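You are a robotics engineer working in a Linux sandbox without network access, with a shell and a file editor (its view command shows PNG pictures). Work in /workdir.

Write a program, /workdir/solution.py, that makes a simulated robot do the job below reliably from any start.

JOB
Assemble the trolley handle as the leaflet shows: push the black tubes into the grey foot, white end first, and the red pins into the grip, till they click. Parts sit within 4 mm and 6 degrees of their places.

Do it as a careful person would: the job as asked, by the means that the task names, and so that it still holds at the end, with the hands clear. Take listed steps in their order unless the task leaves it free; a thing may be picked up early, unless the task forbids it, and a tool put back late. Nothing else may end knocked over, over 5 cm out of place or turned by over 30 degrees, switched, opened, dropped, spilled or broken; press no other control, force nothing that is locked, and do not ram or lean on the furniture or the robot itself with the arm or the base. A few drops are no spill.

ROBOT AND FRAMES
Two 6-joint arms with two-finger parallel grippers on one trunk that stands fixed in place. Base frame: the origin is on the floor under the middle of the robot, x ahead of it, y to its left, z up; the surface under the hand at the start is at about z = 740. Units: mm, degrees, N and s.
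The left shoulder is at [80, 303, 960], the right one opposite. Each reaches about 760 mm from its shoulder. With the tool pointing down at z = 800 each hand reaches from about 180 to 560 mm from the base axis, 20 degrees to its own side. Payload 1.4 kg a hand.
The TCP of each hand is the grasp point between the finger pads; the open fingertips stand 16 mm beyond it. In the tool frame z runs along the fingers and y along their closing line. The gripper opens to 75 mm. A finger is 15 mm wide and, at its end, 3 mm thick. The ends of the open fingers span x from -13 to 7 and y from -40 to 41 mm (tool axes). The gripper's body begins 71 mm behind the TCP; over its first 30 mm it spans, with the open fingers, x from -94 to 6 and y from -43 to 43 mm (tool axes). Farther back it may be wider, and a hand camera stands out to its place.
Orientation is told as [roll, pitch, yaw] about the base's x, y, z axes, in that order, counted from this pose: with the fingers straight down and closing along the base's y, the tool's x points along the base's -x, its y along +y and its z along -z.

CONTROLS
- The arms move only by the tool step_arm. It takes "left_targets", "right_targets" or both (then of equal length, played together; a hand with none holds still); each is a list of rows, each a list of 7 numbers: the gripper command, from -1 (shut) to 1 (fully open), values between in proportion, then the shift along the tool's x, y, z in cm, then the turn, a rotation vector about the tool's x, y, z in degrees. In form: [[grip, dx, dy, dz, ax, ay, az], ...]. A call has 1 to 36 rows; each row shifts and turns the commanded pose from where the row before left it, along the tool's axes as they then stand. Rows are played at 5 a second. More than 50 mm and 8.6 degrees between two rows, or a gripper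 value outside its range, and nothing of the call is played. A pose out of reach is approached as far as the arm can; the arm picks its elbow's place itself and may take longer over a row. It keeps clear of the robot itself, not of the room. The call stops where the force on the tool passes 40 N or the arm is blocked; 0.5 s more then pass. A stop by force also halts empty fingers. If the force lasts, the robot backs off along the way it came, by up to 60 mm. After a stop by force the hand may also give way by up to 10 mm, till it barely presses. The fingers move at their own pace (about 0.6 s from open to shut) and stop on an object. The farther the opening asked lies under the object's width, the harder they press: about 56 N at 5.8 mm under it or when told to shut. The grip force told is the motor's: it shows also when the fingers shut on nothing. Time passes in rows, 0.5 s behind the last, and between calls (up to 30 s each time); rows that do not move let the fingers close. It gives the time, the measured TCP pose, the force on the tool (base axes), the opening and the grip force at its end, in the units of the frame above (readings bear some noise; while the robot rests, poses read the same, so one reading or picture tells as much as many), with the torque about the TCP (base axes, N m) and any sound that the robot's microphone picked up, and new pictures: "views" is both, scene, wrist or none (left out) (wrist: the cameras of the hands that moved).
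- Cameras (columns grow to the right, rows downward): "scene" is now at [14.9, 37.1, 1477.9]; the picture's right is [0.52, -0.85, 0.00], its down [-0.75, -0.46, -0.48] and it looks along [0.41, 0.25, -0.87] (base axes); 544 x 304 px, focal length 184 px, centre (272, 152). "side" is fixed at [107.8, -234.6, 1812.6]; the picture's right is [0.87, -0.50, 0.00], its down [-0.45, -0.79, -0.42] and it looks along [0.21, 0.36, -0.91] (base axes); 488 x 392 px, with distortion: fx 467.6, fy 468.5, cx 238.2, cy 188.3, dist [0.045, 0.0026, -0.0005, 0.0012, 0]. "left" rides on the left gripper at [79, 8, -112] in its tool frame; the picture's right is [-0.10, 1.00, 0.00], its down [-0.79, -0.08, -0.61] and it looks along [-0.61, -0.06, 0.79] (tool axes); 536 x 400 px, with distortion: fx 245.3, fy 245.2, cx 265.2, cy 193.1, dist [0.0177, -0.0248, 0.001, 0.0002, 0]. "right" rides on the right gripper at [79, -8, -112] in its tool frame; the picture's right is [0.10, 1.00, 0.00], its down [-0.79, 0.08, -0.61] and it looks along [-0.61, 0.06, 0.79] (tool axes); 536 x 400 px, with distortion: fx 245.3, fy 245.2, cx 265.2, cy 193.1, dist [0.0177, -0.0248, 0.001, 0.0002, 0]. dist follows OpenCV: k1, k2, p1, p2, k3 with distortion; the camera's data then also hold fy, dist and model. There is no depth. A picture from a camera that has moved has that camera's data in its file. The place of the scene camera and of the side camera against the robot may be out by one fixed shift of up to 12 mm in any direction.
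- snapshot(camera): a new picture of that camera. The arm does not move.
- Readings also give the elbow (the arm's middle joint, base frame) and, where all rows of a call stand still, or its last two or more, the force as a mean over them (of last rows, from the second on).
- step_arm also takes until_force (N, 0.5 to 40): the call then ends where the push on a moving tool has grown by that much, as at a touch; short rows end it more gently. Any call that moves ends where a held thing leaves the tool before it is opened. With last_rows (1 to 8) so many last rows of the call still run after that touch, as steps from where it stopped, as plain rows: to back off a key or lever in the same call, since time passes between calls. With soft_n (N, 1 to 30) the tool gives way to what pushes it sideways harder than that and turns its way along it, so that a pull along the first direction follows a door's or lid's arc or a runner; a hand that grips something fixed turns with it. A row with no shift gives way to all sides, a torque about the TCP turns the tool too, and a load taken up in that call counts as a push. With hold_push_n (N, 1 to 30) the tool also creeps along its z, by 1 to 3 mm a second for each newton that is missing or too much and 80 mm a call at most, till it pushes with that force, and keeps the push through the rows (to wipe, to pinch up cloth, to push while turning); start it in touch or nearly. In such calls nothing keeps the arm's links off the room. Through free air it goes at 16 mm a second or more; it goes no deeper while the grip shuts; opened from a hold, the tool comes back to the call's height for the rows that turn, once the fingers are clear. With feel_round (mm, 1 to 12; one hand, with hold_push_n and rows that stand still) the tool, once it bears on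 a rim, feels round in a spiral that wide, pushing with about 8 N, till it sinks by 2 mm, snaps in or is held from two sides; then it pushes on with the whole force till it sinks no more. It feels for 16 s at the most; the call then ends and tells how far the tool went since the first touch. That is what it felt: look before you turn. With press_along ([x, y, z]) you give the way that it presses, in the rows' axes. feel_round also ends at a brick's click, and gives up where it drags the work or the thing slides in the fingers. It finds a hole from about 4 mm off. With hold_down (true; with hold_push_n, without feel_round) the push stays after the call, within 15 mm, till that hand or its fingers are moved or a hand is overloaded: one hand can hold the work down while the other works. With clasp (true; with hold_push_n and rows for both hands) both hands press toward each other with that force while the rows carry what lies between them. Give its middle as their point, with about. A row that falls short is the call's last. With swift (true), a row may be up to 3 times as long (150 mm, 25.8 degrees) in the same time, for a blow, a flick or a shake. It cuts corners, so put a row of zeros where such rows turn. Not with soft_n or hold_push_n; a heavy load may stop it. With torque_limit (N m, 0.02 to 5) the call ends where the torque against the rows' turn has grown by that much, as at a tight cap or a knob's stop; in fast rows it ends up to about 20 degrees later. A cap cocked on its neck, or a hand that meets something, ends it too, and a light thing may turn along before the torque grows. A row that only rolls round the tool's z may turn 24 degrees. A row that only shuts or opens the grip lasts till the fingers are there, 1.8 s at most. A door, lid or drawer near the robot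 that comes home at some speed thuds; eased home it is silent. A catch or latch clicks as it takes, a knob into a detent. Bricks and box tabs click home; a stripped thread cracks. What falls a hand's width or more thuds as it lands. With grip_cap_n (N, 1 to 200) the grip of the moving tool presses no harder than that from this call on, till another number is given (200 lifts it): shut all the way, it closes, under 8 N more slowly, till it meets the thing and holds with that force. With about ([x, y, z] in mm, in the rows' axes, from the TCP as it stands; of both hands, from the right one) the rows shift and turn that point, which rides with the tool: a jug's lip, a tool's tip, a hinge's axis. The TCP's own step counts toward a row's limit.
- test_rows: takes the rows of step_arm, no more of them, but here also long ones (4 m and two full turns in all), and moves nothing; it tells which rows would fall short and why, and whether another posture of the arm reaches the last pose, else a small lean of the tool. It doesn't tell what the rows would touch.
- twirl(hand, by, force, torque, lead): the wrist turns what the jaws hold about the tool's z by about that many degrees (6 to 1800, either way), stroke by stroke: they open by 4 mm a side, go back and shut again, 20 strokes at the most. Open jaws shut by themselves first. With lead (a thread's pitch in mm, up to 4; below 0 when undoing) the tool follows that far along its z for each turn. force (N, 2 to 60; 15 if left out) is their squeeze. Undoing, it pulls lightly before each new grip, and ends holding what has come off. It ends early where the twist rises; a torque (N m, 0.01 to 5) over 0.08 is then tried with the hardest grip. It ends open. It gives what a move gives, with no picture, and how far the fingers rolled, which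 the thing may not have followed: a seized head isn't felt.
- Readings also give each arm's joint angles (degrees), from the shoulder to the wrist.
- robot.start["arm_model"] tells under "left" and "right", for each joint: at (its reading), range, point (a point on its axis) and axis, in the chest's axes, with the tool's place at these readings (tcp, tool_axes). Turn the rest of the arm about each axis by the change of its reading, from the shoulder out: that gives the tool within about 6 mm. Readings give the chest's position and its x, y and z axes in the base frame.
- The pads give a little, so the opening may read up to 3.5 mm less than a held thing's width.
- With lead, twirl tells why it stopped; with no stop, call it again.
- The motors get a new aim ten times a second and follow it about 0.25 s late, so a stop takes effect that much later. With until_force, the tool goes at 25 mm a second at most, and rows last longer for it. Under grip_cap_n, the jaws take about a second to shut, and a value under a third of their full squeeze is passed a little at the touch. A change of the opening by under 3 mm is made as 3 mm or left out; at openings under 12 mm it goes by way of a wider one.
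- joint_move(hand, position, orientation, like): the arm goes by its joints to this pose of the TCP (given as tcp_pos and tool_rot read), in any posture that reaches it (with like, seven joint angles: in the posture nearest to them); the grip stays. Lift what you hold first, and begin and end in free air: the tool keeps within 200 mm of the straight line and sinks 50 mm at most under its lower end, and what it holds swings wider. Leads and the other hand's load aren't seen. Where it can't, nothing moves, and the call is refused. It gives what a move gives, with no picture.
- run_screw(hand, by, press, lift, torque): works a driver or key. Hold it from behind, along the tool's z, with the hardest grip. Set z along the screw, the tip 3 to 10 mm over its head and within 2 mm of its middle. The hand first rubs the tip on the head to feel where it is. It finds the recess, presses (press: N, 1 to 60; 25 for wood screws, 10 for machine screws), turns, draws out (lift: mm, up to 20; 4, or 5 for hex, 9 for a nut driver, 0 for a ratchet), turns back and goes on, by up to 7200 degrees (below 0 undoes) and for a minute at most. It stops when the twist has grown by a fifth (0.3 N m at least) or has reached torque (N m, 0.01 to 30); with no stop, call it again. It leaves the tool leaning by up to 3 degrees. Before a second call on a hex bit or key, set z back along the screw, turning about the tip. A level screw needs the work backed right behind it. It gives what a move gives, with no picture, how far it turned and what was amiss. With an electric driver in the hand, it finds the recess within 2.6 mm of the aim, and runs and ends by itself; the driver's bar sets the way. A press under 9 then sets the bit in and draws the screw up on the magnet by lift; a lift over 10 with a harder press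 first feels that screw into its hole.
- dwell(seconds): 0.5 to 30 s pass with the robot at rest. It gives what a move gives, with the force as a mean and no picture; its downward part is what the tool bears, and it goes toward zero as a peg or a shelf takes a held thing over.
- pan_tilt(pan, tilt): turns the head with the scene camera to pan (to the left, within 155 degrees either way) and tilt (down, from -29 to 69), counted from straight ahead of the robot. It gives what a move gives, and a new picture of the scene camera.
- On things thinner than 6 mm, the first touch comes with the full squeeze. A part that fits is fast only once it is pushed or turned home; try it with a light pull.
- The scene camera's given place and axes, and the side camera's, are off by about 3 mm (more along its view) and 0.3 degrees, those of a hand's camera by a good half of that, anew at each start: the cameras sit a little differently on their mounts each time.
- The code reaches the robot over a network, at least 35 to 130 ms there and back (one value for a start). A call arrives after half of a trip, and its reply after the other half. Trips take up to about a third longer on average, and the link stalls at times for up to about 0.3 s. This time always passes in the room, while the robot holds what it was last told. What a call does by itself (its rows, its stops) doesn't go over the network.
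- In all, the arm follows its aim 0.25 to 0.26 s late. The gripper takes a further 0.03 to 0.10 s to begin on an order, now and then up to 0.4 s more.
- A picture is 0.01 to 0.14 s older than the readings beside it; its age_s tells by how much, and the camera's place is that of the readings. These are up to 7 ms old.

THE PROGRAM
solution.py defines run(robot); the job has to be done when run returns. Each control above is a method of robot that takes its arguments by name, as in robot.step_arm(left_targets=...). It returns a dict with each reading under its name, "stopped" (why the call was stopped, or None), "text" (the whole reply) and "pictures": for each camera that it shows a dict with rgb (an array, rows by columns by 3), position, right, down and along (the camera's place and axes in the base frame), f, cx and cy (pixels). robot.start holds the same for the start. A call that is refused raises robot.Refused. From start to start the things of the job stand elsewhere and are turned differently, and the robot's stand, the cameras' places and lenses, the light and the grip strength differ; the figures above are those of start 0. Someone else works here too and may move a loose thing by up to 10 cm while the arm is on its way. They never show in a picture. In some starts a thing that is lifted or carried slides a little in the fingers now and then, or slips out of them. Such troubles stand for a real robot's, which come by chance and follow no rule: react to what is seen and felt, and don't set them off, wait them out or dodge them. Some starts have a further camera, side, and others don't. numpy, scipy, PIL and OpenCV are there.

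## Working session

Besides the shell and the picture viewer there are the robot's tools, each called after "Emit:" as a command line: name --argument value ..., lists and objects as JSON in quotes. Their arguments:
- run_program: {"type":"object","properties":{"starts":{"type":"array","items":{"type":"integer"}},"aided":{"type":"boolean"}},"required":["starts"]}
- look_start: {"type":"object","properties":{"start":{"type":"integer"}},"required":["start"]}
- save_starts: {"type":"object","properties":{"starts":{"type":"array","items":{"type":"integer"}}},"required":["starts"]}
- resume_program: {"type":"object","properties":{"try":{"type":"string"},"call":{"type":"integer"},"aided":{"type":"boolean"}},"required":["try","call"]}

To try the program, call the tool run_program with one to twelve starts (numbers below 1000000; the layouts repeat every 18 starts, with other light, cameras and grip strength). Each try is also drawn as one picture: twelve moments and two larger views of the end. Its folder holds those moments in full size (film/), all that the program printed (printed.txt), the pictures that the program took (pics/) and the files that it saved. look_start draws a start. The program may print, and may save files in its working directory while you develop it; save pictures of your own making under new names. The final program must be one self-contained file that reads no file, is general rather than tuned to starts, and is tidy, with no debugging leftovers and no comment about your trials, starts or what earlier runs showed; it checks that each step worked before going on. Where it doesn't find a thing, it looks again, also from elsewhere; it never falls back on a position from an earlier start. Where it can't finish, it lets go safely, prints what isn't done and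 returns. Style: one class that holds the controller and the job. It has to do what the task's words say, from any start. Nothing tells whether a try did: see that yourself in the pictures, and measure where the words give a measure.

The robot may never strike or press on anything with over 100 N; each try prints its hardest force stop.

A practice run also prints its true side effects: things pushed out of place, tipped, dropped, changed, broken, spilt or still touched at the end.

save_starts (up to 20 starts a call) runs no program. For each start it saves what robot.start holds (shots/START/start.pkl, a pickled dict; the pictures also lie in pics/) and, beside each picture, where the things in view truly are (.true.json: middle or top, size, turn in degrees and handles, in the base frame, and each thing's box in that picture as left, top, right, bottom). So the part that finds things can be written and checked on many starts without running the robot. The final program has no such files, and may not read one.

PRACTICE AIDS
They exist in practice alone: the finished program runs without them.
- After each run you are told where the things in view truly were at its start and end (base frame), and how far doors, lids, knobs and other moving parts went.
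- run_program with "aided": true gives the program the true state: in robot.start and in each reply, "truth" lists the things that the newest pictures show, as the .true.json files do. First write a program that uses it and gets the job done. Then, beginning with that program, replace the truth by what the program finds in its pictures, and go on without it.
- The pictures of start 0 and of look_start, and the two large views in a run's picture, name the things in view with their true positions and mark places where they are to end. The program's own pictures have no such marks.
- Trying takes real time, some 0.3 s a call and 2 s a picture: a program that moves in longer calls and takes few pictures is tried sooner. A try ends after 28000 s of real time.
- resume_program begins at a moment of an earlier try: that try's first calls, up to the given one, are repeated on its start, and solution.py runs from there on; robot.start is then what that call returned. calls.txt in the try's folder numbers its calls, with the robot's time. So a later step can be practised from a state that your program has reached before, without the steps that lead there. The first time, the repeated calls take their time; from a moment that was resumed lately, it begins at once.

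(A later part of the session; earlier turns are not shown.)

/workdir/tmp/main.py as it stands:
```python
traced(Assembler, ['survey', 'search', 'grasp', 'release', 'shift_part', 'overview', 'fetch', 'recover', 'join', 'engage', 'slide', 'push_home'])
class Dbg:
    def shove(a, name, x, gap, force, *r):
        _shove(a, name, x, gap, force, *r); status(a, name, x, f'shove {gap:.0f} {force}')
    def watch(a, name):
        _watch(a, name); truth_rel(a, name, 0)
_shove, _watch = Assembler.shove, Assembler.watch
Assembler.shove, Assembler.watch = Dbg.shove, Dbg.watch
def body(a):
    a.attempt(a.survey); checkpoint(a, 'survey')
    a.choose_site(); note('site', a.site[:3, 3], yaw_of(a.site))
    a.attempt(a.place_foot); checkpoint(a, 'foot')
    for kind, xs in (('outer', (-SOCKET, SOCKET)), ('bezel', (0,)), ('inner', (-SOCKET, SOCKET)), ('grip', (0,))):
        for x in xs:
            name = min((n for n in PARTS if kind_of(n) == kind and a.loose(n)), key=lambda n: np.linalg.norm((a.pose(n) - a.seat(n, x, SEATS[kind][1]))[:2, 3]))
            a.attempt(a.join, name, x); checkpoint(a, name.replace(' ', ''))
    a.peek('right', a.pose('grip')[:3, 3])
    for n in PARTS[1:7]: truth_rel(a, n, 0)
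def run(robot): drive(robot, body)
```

View /workdir/runs/023_start2/film.png

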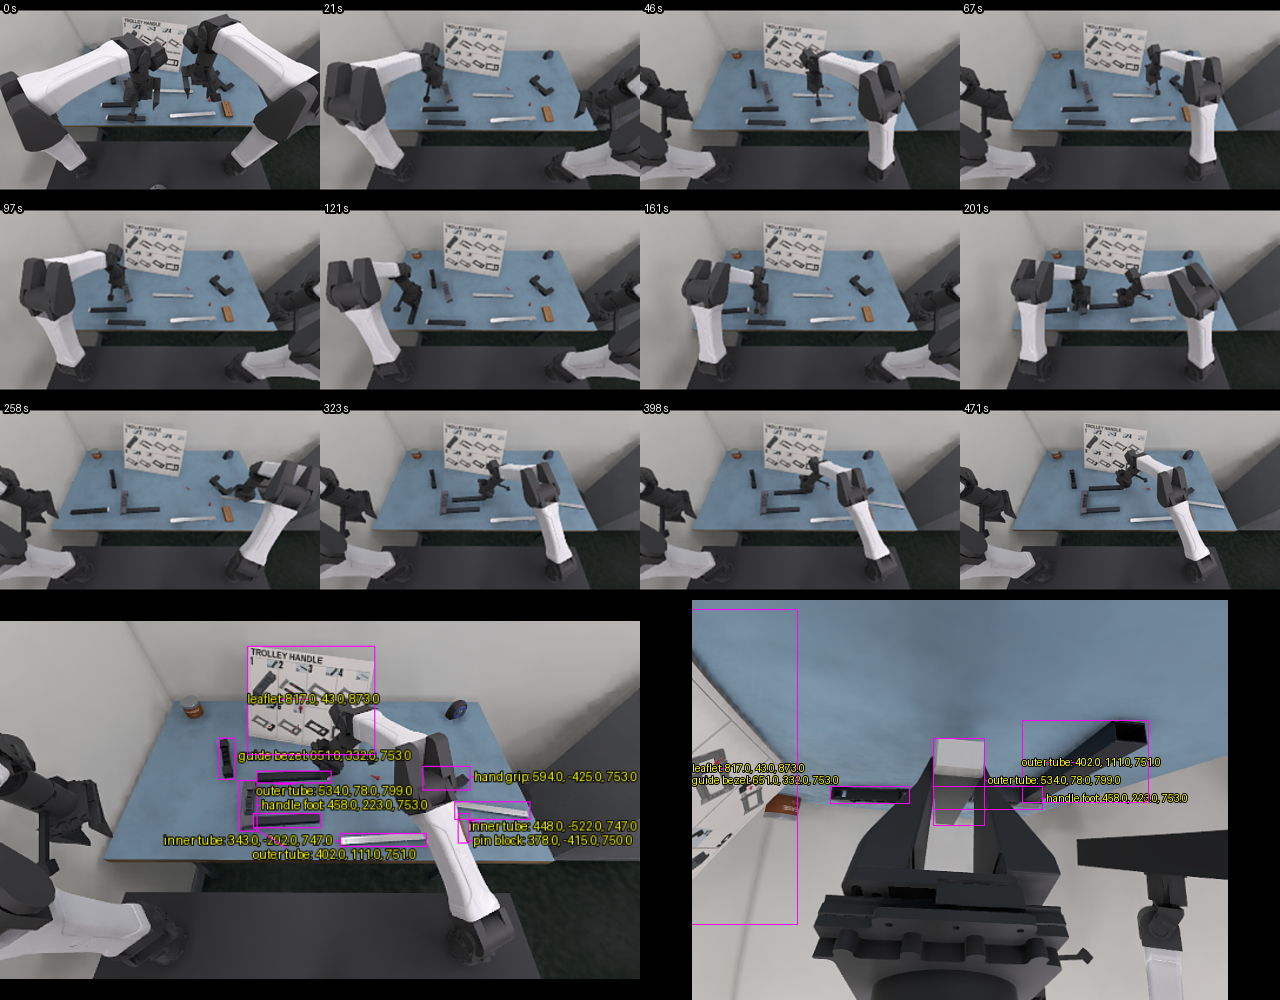

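```bash
cd /workdir && wc -l src/*.py dev/*.py tmp/main.py && cat src/a_geo.py src/b_shapes.py
```

```text
   172 src/a_geo.py
   164 src/b_shapes.py
   290 src/c_vision.py
   173 src/d_state.py
   187 src/e_see.py
   146 src/f_move.py
   279 src/g_plan.py
   186 src/h_job.py
    19 src/i_run.py
    37 dev/base0.py
    75 dev/bundle.py
    47 dev/common.py
    75 dev/fitdev.py
    35 dev/fiterr.py
    34 dev/fitkin.py
   108 dev/geo.py
    74 dev/harness.py
   433 dev/lib.py
    32 dev/mock.py
    41 dev/mot0.py
    35 dev/parts_fit.py
    87 dev/shapes.py
    21 dev/sheet.py
     3 dev/sub.py
   128 dev/vis.py
    19 tmp/main.py
  2900 total
"""Two-handed assembly of the trolley handle.

Lengths are in mm, angles in degrees, forces in N. Poses are 4 x 4 transforms; a twist is a shift and a rotation vector.
"""
from bisect import insort
from itertools import islice, product
from types import SimpleNamespace as NS

import cv2
import numpy as np
from scipy.spatial import ConvexHull
from scipy.spatial.transform import Rotation

TABLE = 740.0
HANDS = ('left', 'right')
SIDE = {'left': 1.0, 'right': -1.0}
OTHER = {'left': 'right', 'right': 'left'}
DOWN = np.diag([-1.0, 1.0, -1.0, 1.0])


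# ---------------------------------------------------------------- geometry

def shift(x=0.0, y=0.0, z=0.0):
    T = np.eye(4)
    T[:3, 3] = x, y, z
    return T


def turn(axis, degrees):
    c, s = np.cos(np.radians(degrees)), np.sin(np.radians(degrees))
    i, j = {'x': (1, 2), 'y': (2, 0), 'z': (0, 1)}[axis]
    T = np.eye(4)
    T[i, i] = T[j, j] = c
    T[i, j], T[j, i] = -s, s
    return T


def inv(T):
    out = np.eye(4)
    out[:3, :3] = T[:3, :3].T
    out[:3, 3] = -T[:3, :3].T @ T[:3, 3]
    return out


def apply(T, points):
    return np.asarray(points, float) @ T[:3, :3].T + T[:3, 3]


def from_twist(v):
    T = shift(*v[:3])
    T[:3, :3] = cv2.Rodrigues(np.radians(np.asarray(v[3:], float)))[0]
    return T


def to_twist(T):
    return np.r_[T[:3, 3], np.degrees(Rotation.from_matrix(T[:3, :3]).as_rotvec())]


def adjoint(T):
    """Carries a twist of the frame at T over to the frame that T is given in."""
    A = np.zeros((6, 6))
    A[:3, :3] = A[3:, 3:] = T[:3, :3]
    A[:3, 3:] = np.radians(np.cross(T[:3, 3], T[:3, :3].T).T)
    return A


def flat(x, y, z, yaw):
    return shift(x, y, z) @ turn('z', yaw)


def yaw_of(T):
    return np.degrees(np.arctan2(-T[0, 1], T[1, 1]))


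def wrap(angle, period=360.0):
    return (angle + period / 2) % period - period / 2


def pointing(x, y, z, yaw=0.0, tilt=0.0):
    """A tool pose with the fingers down, turned by yaw and then tipped forward by tilt."""
    return flat(x, y, z, yaw) @ turn('y', -tilt) @ DOWN


# ---------------------------------------------------------------- arms

JOINT_LOW = np.array([-100.0, -60.0, 22.0, -83.0, 8.0, -112.0])
JOINT_HIGH = np.array([100.0, 112.0, 169.0, 83.0, 172.0, 112.0])
JOINT_SPRING = np.radians([80.0, 80.0, 80.0, 10.0, 10.0, 10.0])
LINK_MASSES = ((1, (0, 0, 130), 1.3), (2, (-55, 0, 120), 1.0), (3, (0, 0, 40), 0.45), (4, (0, 0, 0), 0.35), (5, (0, 0, 70), 0.7))


def arm_base(hand):
    return shift(60, 300 * SIDE[hand], 959.65)


def joint_frames(hand, q):
    """Frames behind each of the six joints, then that of the TCP."""
    s = SIDE[hand]
    steps = (arm_base(hand) @ turn('z', -s * q[0]), shift(20.1, 0, 0) @ turn('y', q[1]),
             shift(0, 0, 264) @ turn('y', q[2]), shift(-60, 0, 244.9) @ turn('y', q[3]),
             shift(0, 0, 73.6) @ turn('x', -s * (q[4] - 90)), turn('z', -s * q[5]), shift(44.05, 0, 166.5))
    frames = [steps[0]]
    for step in steps[1:]:
        frames.append(frames[-1] @ step)
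    return frames


def forward(hand, q):
    return joint_frames(hand, q)[-1]


def jacobian(hand, frames):
    """Base-frame shift of the TCP and turn of the tool for one radian of each joint."""
    s = SIDE[hand]
    axes = np.array([f[:3, k] * g for f, k, g in zip(frames, (2, 1, 1, 1, 0, 2), (-s, 1, 1, 1, -s, -s))])
    levers = frames[-1][:3, 3] - np.array([f[:3, 3] for f in frames[:6]])
    return np.vstack([np.cross(axes, levers).T, axes.T])


def wrench(T, point, force):
    """A force at a point, as force and torque about the origin of T."""
    return np.r_[force, np.cross(point - T[:3, 3], force)]


def own_weight(hand, frames):
    """What the arm's weight puts on each joint, in N m."""
    J = jacobian(hand, frames)
    return sum(wrench(frames[-1], apply(frames[k], middle), (0, 0, -9.81 * mass)) @ J * (np.arange(6) <= k)
               for k, middle, mass in LINK_MASSES) / 1000


def inverse(hand, T):
    """Joint angles for one or many TCP poses; where a pose is too far off, the elbow comes out straight."""
    s = SIDE[hand]
    x, y, z = np.moveaxis(T[..., :3, 3] - T[..., :3, :3] @ (44.05, 0, 166.5) - arm_base(hand)[:3, 3], -1, 0)
    swing = np.arctan2(y, x)
    outward = np.cos(swing) * T[..., 0, 2] + np.sin(swing) * T[..., 1, 2]
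    side = [np.cos(swing) * T[..., 1, k] - np.sin(swing) * T[..., 0, k] for k in range(3)]
    pitch, lean, roll = np.arctan2(outward, T[..., 2, 2]) % (2 * np.pi), -np.arcsin(np.clip(side[2], -1, 1)), np.arctan2(side[0], side[1])
    r, z = np.hypot(x, y) - 20.1 - 73.6 * np.sin(pitch), z - 73.6 * np.cos(pitch)
    fore, crook = np.hypot(60, 244.9), np.arctan2(60, 244.9)
    bend = np.arccos(np.clip((r * r + z * z - 264 ** 2 - fore ** 2) / (2 * 264 * fore), -1, 1))
    upper = np.arctan2(r, z) - np.arctan2(fore * np.sin(bend), 264 + fore * np.cos(bend))
    return np.degrees(np.stack([-s * swing, upper, bend + crook, pitch - upper - bend - crook, np.pi / 2 - s * lean, -s * roll], -1))


def spare_of(q):
    """The degrees left to the nearest joint limit (negative: out of reach)."""
    return np.minimum(q - JOINT_LOW, JOINT_HIGH - q).min(-1)


def ready_pose(hand, z):
    return pointing(360, 280 * SIDE[hand], z, 0, 10)


def glide(hand, A, B, pace=28.0):
    """Tool poses from A to B that start and end gently, at about `pace` mm a row, with the wrist turning the way it can."""
    ends = []
    for T in (A, B):
        angles = Rotation.from_matrix((T @ DOWN)[:3, :3]).as_euler('ZYX', degrees=True)
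        swing = -SIDE[hand] * inverse(hand, T)[0]
        ends.append(np.r_[T[:3, 3], swing + wrap(angles[0] - swing), angles[1:]])
    change = ends[1] - ends[0]
    count = int(max(np.linalg.norm(change[:3]), 5.6 * np.linalg.norm(change[3:])) / pace) + 2
    shares = (1 - np.cos(np.pi * np.arange(1, count + 1) / count)) / 2
    return [flat(*v[:4]) @ turn('y', v[4]) @ turn('x', v[5]) @ DOWN for v in ends[0] + shares[:, None] * change]


def read_pose(reply, hand):
    T = shift(*reply[hand + '_tcp_pos'])
    T[:3, :3] = Rotation.from_euler('xyz', reply[hand + '_tool_rot'], degrees=True).as_matrix()
    return T @ DOWN


# ---------------------------------------------------------------- shapes
# A part's frame has its origin in the part's middle, x across the handle, y toward the foot's closed back and z up.
# A pin's y runs from its head to its tip.

SOCKET = 65.0


def block(xs, ys, zs):
    return np.array([(x, y, z) for x in xs for y in ys for z in zs], float)


def sleeve(x, outer, bore):
    """Four walls round a rectangular bore along y; outer and bore list (y, half width, half height)."""
    rings = list(outer) + list(bore)
    walls = [[(x + s * a, y, e * b) for y, a, b in rings for s in (-1, 1)] for e in (-1, 1)]
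    walls += [[(x + e * a, y, s * b) for y, a, b in rings for s in (-1, 1)] for e in (-1, 1)]
    return [np.array(w, float) for w in walls]


def turned(*rings):
    """A round solid along y; rings list (y, radius)."""
    a = np.arange(24) * np.pi / 12
    return np.vstack([np.c_[r * np.cos(a), np.full(24, y), r * np.sin(a)] for y, r in rings])


def rounded(half, y0, y1, height, r):
    ways = [(np.cos(a) * np.cos(e), np.sin(a) * np.cos(e), np.sin(e)) for a in np.radians([0, 30, 60, 90]) for e in np.radians([0, 30, 60])]
    corner = np.array(ways + [(0, 0, 1)]) * r + (half - r, (y1 - y0) / 2 - r, height - r)
    return np.vstack([corner * signs for signs in block((-1, 1), (-1, 1), (-1, 1))]) + (0, (y0 + y1) / 2, 0)


def web(y0, y1, height):
    half, wall = SOCKET - 16.8, 2.0
    solids = [block((-half, half), ys, zs) for ys, zs in
              (((y0, y0 + wall), (-height, height)), ((y1 - wall, y1), (-height, height)), ((y0 + wall, y1 - wall), (-1, 1)))]
    return solids + [block((x - wall / 2, x + wall / 2), (y0 + wall, y1 - wall), (-height, height)) for x in (-24, 0, 24)]


def hole_rim(x, y, z, radius):
    a = np.arange(17) * np.pi / 8
    points = np.c_[x + radius * np.cos(a), y + radius * np.sin(a), np.full(17, z)]
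    return [(p, q, (0, 0, 1)) for p, q in zip(points, points[1:])]


def prism(outline, height):
    return np.vstack([np.c_[outline, np.full(len(outline), z)] for z in (TABLE, TABLE + height)])


def skin(solids, pitch):
    """Points spread over the faces of convex solids."""
    points = []
    for solid in solids:
        for a, b, c in solid[ConvexHull(solid).simplices]:
            n = int(np.linalg.norm([b - a, c - a, c - b], axis=1).max() / pitch) + 1
            points += [a + (b - a) * i / n + (c - a) * j / n for i in range(n + 1) for j in range(n + 1 - i)]
    points = np.array(points)
    return np.vstack([points[np.unique(np.round(points / pitch), axis=0, return_index=True)[1]], *solids])


def faces_of(solids, margins=0.0):
    """The planes that bound some convex solids, and where each solid's planes begin in that list."""
    planes = [np.unique(np.round(ConvexHull(s).equations, 6), axis=0) - (0, 0, 0, margin)
              for s, margin in zip(solids, np.broadcast_to(margins, len(solids)))]
    return NS(planes=np.vstack(planes).astype(np.float32), starts=np.cumsum([0] + [len(p) for p in planes[:-1]]), solids=solids)


def distance_to(body, points):
    """Roughly how far each point lies outside the nearest solid (negative: inside)."""
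    d = np.asarray(points, np.float32) @ body.planes[:, :3].T + body.planes[:, 3]
    return np.maximum.reduceat(d, body.starts, 1).min(1)


def ray_hits(body, eye, points, reach, grow=0.0):
    """Whether the line from the eye toward each point meets a solid within `reach` times the way to the point."""
    normals = body.planes[:, :3]
    gap = (grow - normals @ eye - body.planes[:, 3]).astype(np.float32)
    rate = (points - eye).astype(np.float32) @ normals.T
    t = gap / np.where(np.abs(rate) < 1e-6, 1e-6, rate)
    enter = np.maximum.reduceat(np.where(rate <= -1e-6, t, 0), body.starts, 1)
    leave = np.minimum.reduceat(np.where(rate <= -1e-6, np.inf, t), body.starts, 1)
    return ((enter < leave) & (enter < np.reshape(reach, (-1, 1)))).any(1)


def make_shape(solids, marks=(), boxes=(), rest=0.0, colour='dark', pitch=2.5):
    """Points along every true edge of a union of convex solids, with the faces that meet there.

    marks are lines drawn on faces, boxes the footprint as (x0, x1, y0, y1), rest the height of the middle over the table.
    """
    edges = [(np.array(a, float), np.array(b, float), n, n, 1) for a, b, n in marks]
    for points in solids:
        hull = ConvexHull(points)
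        for i, near in enumerate(hull.neighbors):
            for j in near[near > i]:
                n, m = hull.equations[i, :3], hull.equations[j, :3]
                if n @ m < 0.9995:
                    a, b = np.intersect1d(hull.simplices[i], hull.simplices[j])
                    edges.append((points[a], points[b], n, m, 0))
    rows = []
    for a, b, n, m, drawn in edges:
        length = np.linalg.norm(b - a)
        count = int(np.ceil(length / pitch))
        rows += [np.r_[a + (b - a) * (i + 0.5) / count, (b - a) / length, n, m, length / count, drawn] for i in range(count)]
    rows = np.array(rows)
    body = faces_of(solids)
    point, along, n, drawn = rows[:, :3], rows[:, 3:6], rows[:, 6:9], rows[:, 13] > 0
    around = (np.arange(24) + 0.5) * np.pi / 12
    filled = sum(distance_to(body, point + 0.2 * (np.cos(a) * n + np.sin(a) * np.cross(along, n))) < 0 for a in around)
    smooth = ((n * rows[:, 9:12]).sum(1) > 0.8) & ~drawn
    keep = drawn | (filled < 21) & ((filled != 12) | smooth)
    bulk = [block(b[:2], b[2:], (-rest, rest)) for b in boxes] if boxes and colour != 'red' else solids
    return NS(point=point[keep], along=along[keep], faces=rows[keep, 6:12].reshape(-1, 2, 3), length=rows[keep, 12], drawn=drawn[keep],
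              smooth=smooth[keep], hollow=(filled > 12)[keep] & ~drawn[keep], body=body, bulk=faces_of(bulk),
              skin=skin(bulk, 10), boxes=boxes, rest=rest, colour=colour)


def part_shapes():
    foot = [rounded(88, 9.5, 20, 13, 2.3)] + web(-14.3, 9.5, 12)
    bezel = web(-15, 10.5, 11)
    arc = np.radians(np.arange(0, 91, 15))
    corners = [(s * (65.4 + 15 * np.cos(a)), -24 - 15 * np.sin(a), z) for s in (-1, 1) for a in arc for z in (-13, 13)]
    grip = [np.vstack([corners, block((-80.4, 80.4), [-9.2], (-13, 13))])]
    for x in (-SOCKET, SOCKET):
        foot += sleeve(x, [(-20, 16.8, 13), (9.5, 16.8, 13)], [(-20, 15.3, 11.4), (-17, 13.3, 9.3), (9.5, 13.3, 9.3)])
        bezel += sleeve(x, [(-5.6, 16.8, 13), (15, 16.8, 13)], [(15, 15.3, 11.4), (12, 13.3, 9.3), (-5.6, 13.3, 9.3)])
        bezel += sleeve(x, [(-5.6, 18.8, 13), (-15, 18.8, 13)], [(-15, 12.8, 8.8), (-12, 10.8, 6.85), (-5.6, 10.8, 6.85)])
        grip += sleeve(x, [(-9.2, 15.4, 13), (39, 15.4, 13)], [(39, 12.8, 8.8), (36, 10.8, 6.85), (-9.2, 10.8, 6.85)])
    outer = sleeve(0, [(-115, 13, 9), (105, 13, 9)], [(-115, 11.5, 7.5), (105, 11.5, 7.5)])
    outer.append(np.vstack([block((-13, 13), (105, 111), (-9, 9)), block((-11.5, 11.5), [115], (-7.5, 7.5))]))
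    seam = [((-13, 105, 9), (13, 105, 9), (0, 0, 1))] + [((13 * s, 105, -9), (13 * s, 105, 9), (s, 0, 0)) for s in (-1, 1)]
    inner = sleeve(0, [(-135, 10.5, 6.5), (135, 10.5, 6.5)], [(-135, 9.3, 5.3), (135, 9.3, 5.3)])
    pin = [turned((-15.5, 7.5), (-6, 7.5)), turned((-6, 3), (12.5, 3), (15.5, 1.7))]
    return dict(
        foot=make_shape(foot, (), [(-88, 88, 9.5, 20), (-81.8, 81.8, -14.3, 9.5), (-81.8, -48.2, -20, -14.3), (48.2, 81.8, -20, -14.3)], 13),
        bezel=make_shape(bezel, (), [(-83, 83, -15, 10.5), (-81.8, -48.2, 10.5, 15), (48.2, 81.8, 10.5, 15)], 13),
        grip=make_shape(grip, hole_rim(-SOCKET, 24.5, 13, 3.6) + hole_rim(SOCKET, 24.5, 13, 3.6),
                        [(-79, 79, -39, -9.2), (-80.4, -49.6, -25, 39), (49.6, 80.4, -25, 39)], 13),
        outer=make_shape(outer, seam, [(-13, 13, -115, 115)], 9),
        inner=make_shape(inner, hole_rim(0, -120.5, 6.5, 3.6) + hole_rim(0, 120.5, 6.5, 3.6), [(-10.5, 10.5, -135, 135)], 6.5, 'silver'),
        pin=make_shape(pin, (), [(-7.5, 7.5, -15.5, -6), (-3, 3, -6, 15)], 7.5, 'red', 1.2),
        block=make_shape([block((-48, 48), (-22, 22), (-10, 10))], (), [(-48, 48, -22, 22)], 10, 'wood'))


def finger_solids(width):
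    solids = []
    for s in (-1, 1):
        cuts = [block((6, far), (s * width / 2, s * (width / 2 + thick)), [z])
                for z, far, thick in ((16, -6, 3), (-9, -24, 9), (-48, -60, 25), (-56, -92, 26), (-69, -92, 26))]
        solids += [np.vstack(cuts[0:2]), np.vstack(cuts[1:3]), np.vstack(cuts[2:5])]
    return solids


PALM = [block((-94, 5), (-46, 46), (-101, -62)), block((-75, -13), (-31, 31), (-205, -101))]
UPPER_ARM = [(1, block((-32, 32), (-42, 42), (-35, 295))), (2, block((-98, 40), (-48, 48), (-40, 70)))]
LOWER_ARM = [(2, block((-95, -25), (-38, 38), (0, 280))), (3, block((-36, 36), (-42, 42), (-36, 108))),
             (6, block((62, 96), (-22, 22), (-140, -100))), (6, block((-15, 80), (-16, 16), (-150, -122)))]
BASE_PLATE = block((-300, 152), (-375, 375), (895, 922))


def arm_solids(hand, q):
    """Upper arm, forearm, wrist and hand camera in the base frame."""
    frames = joint_frames(hand, q)
    return [apply(frames[k], solid) for k, solid in UPPER_ARM + LOWER_ARM]
```

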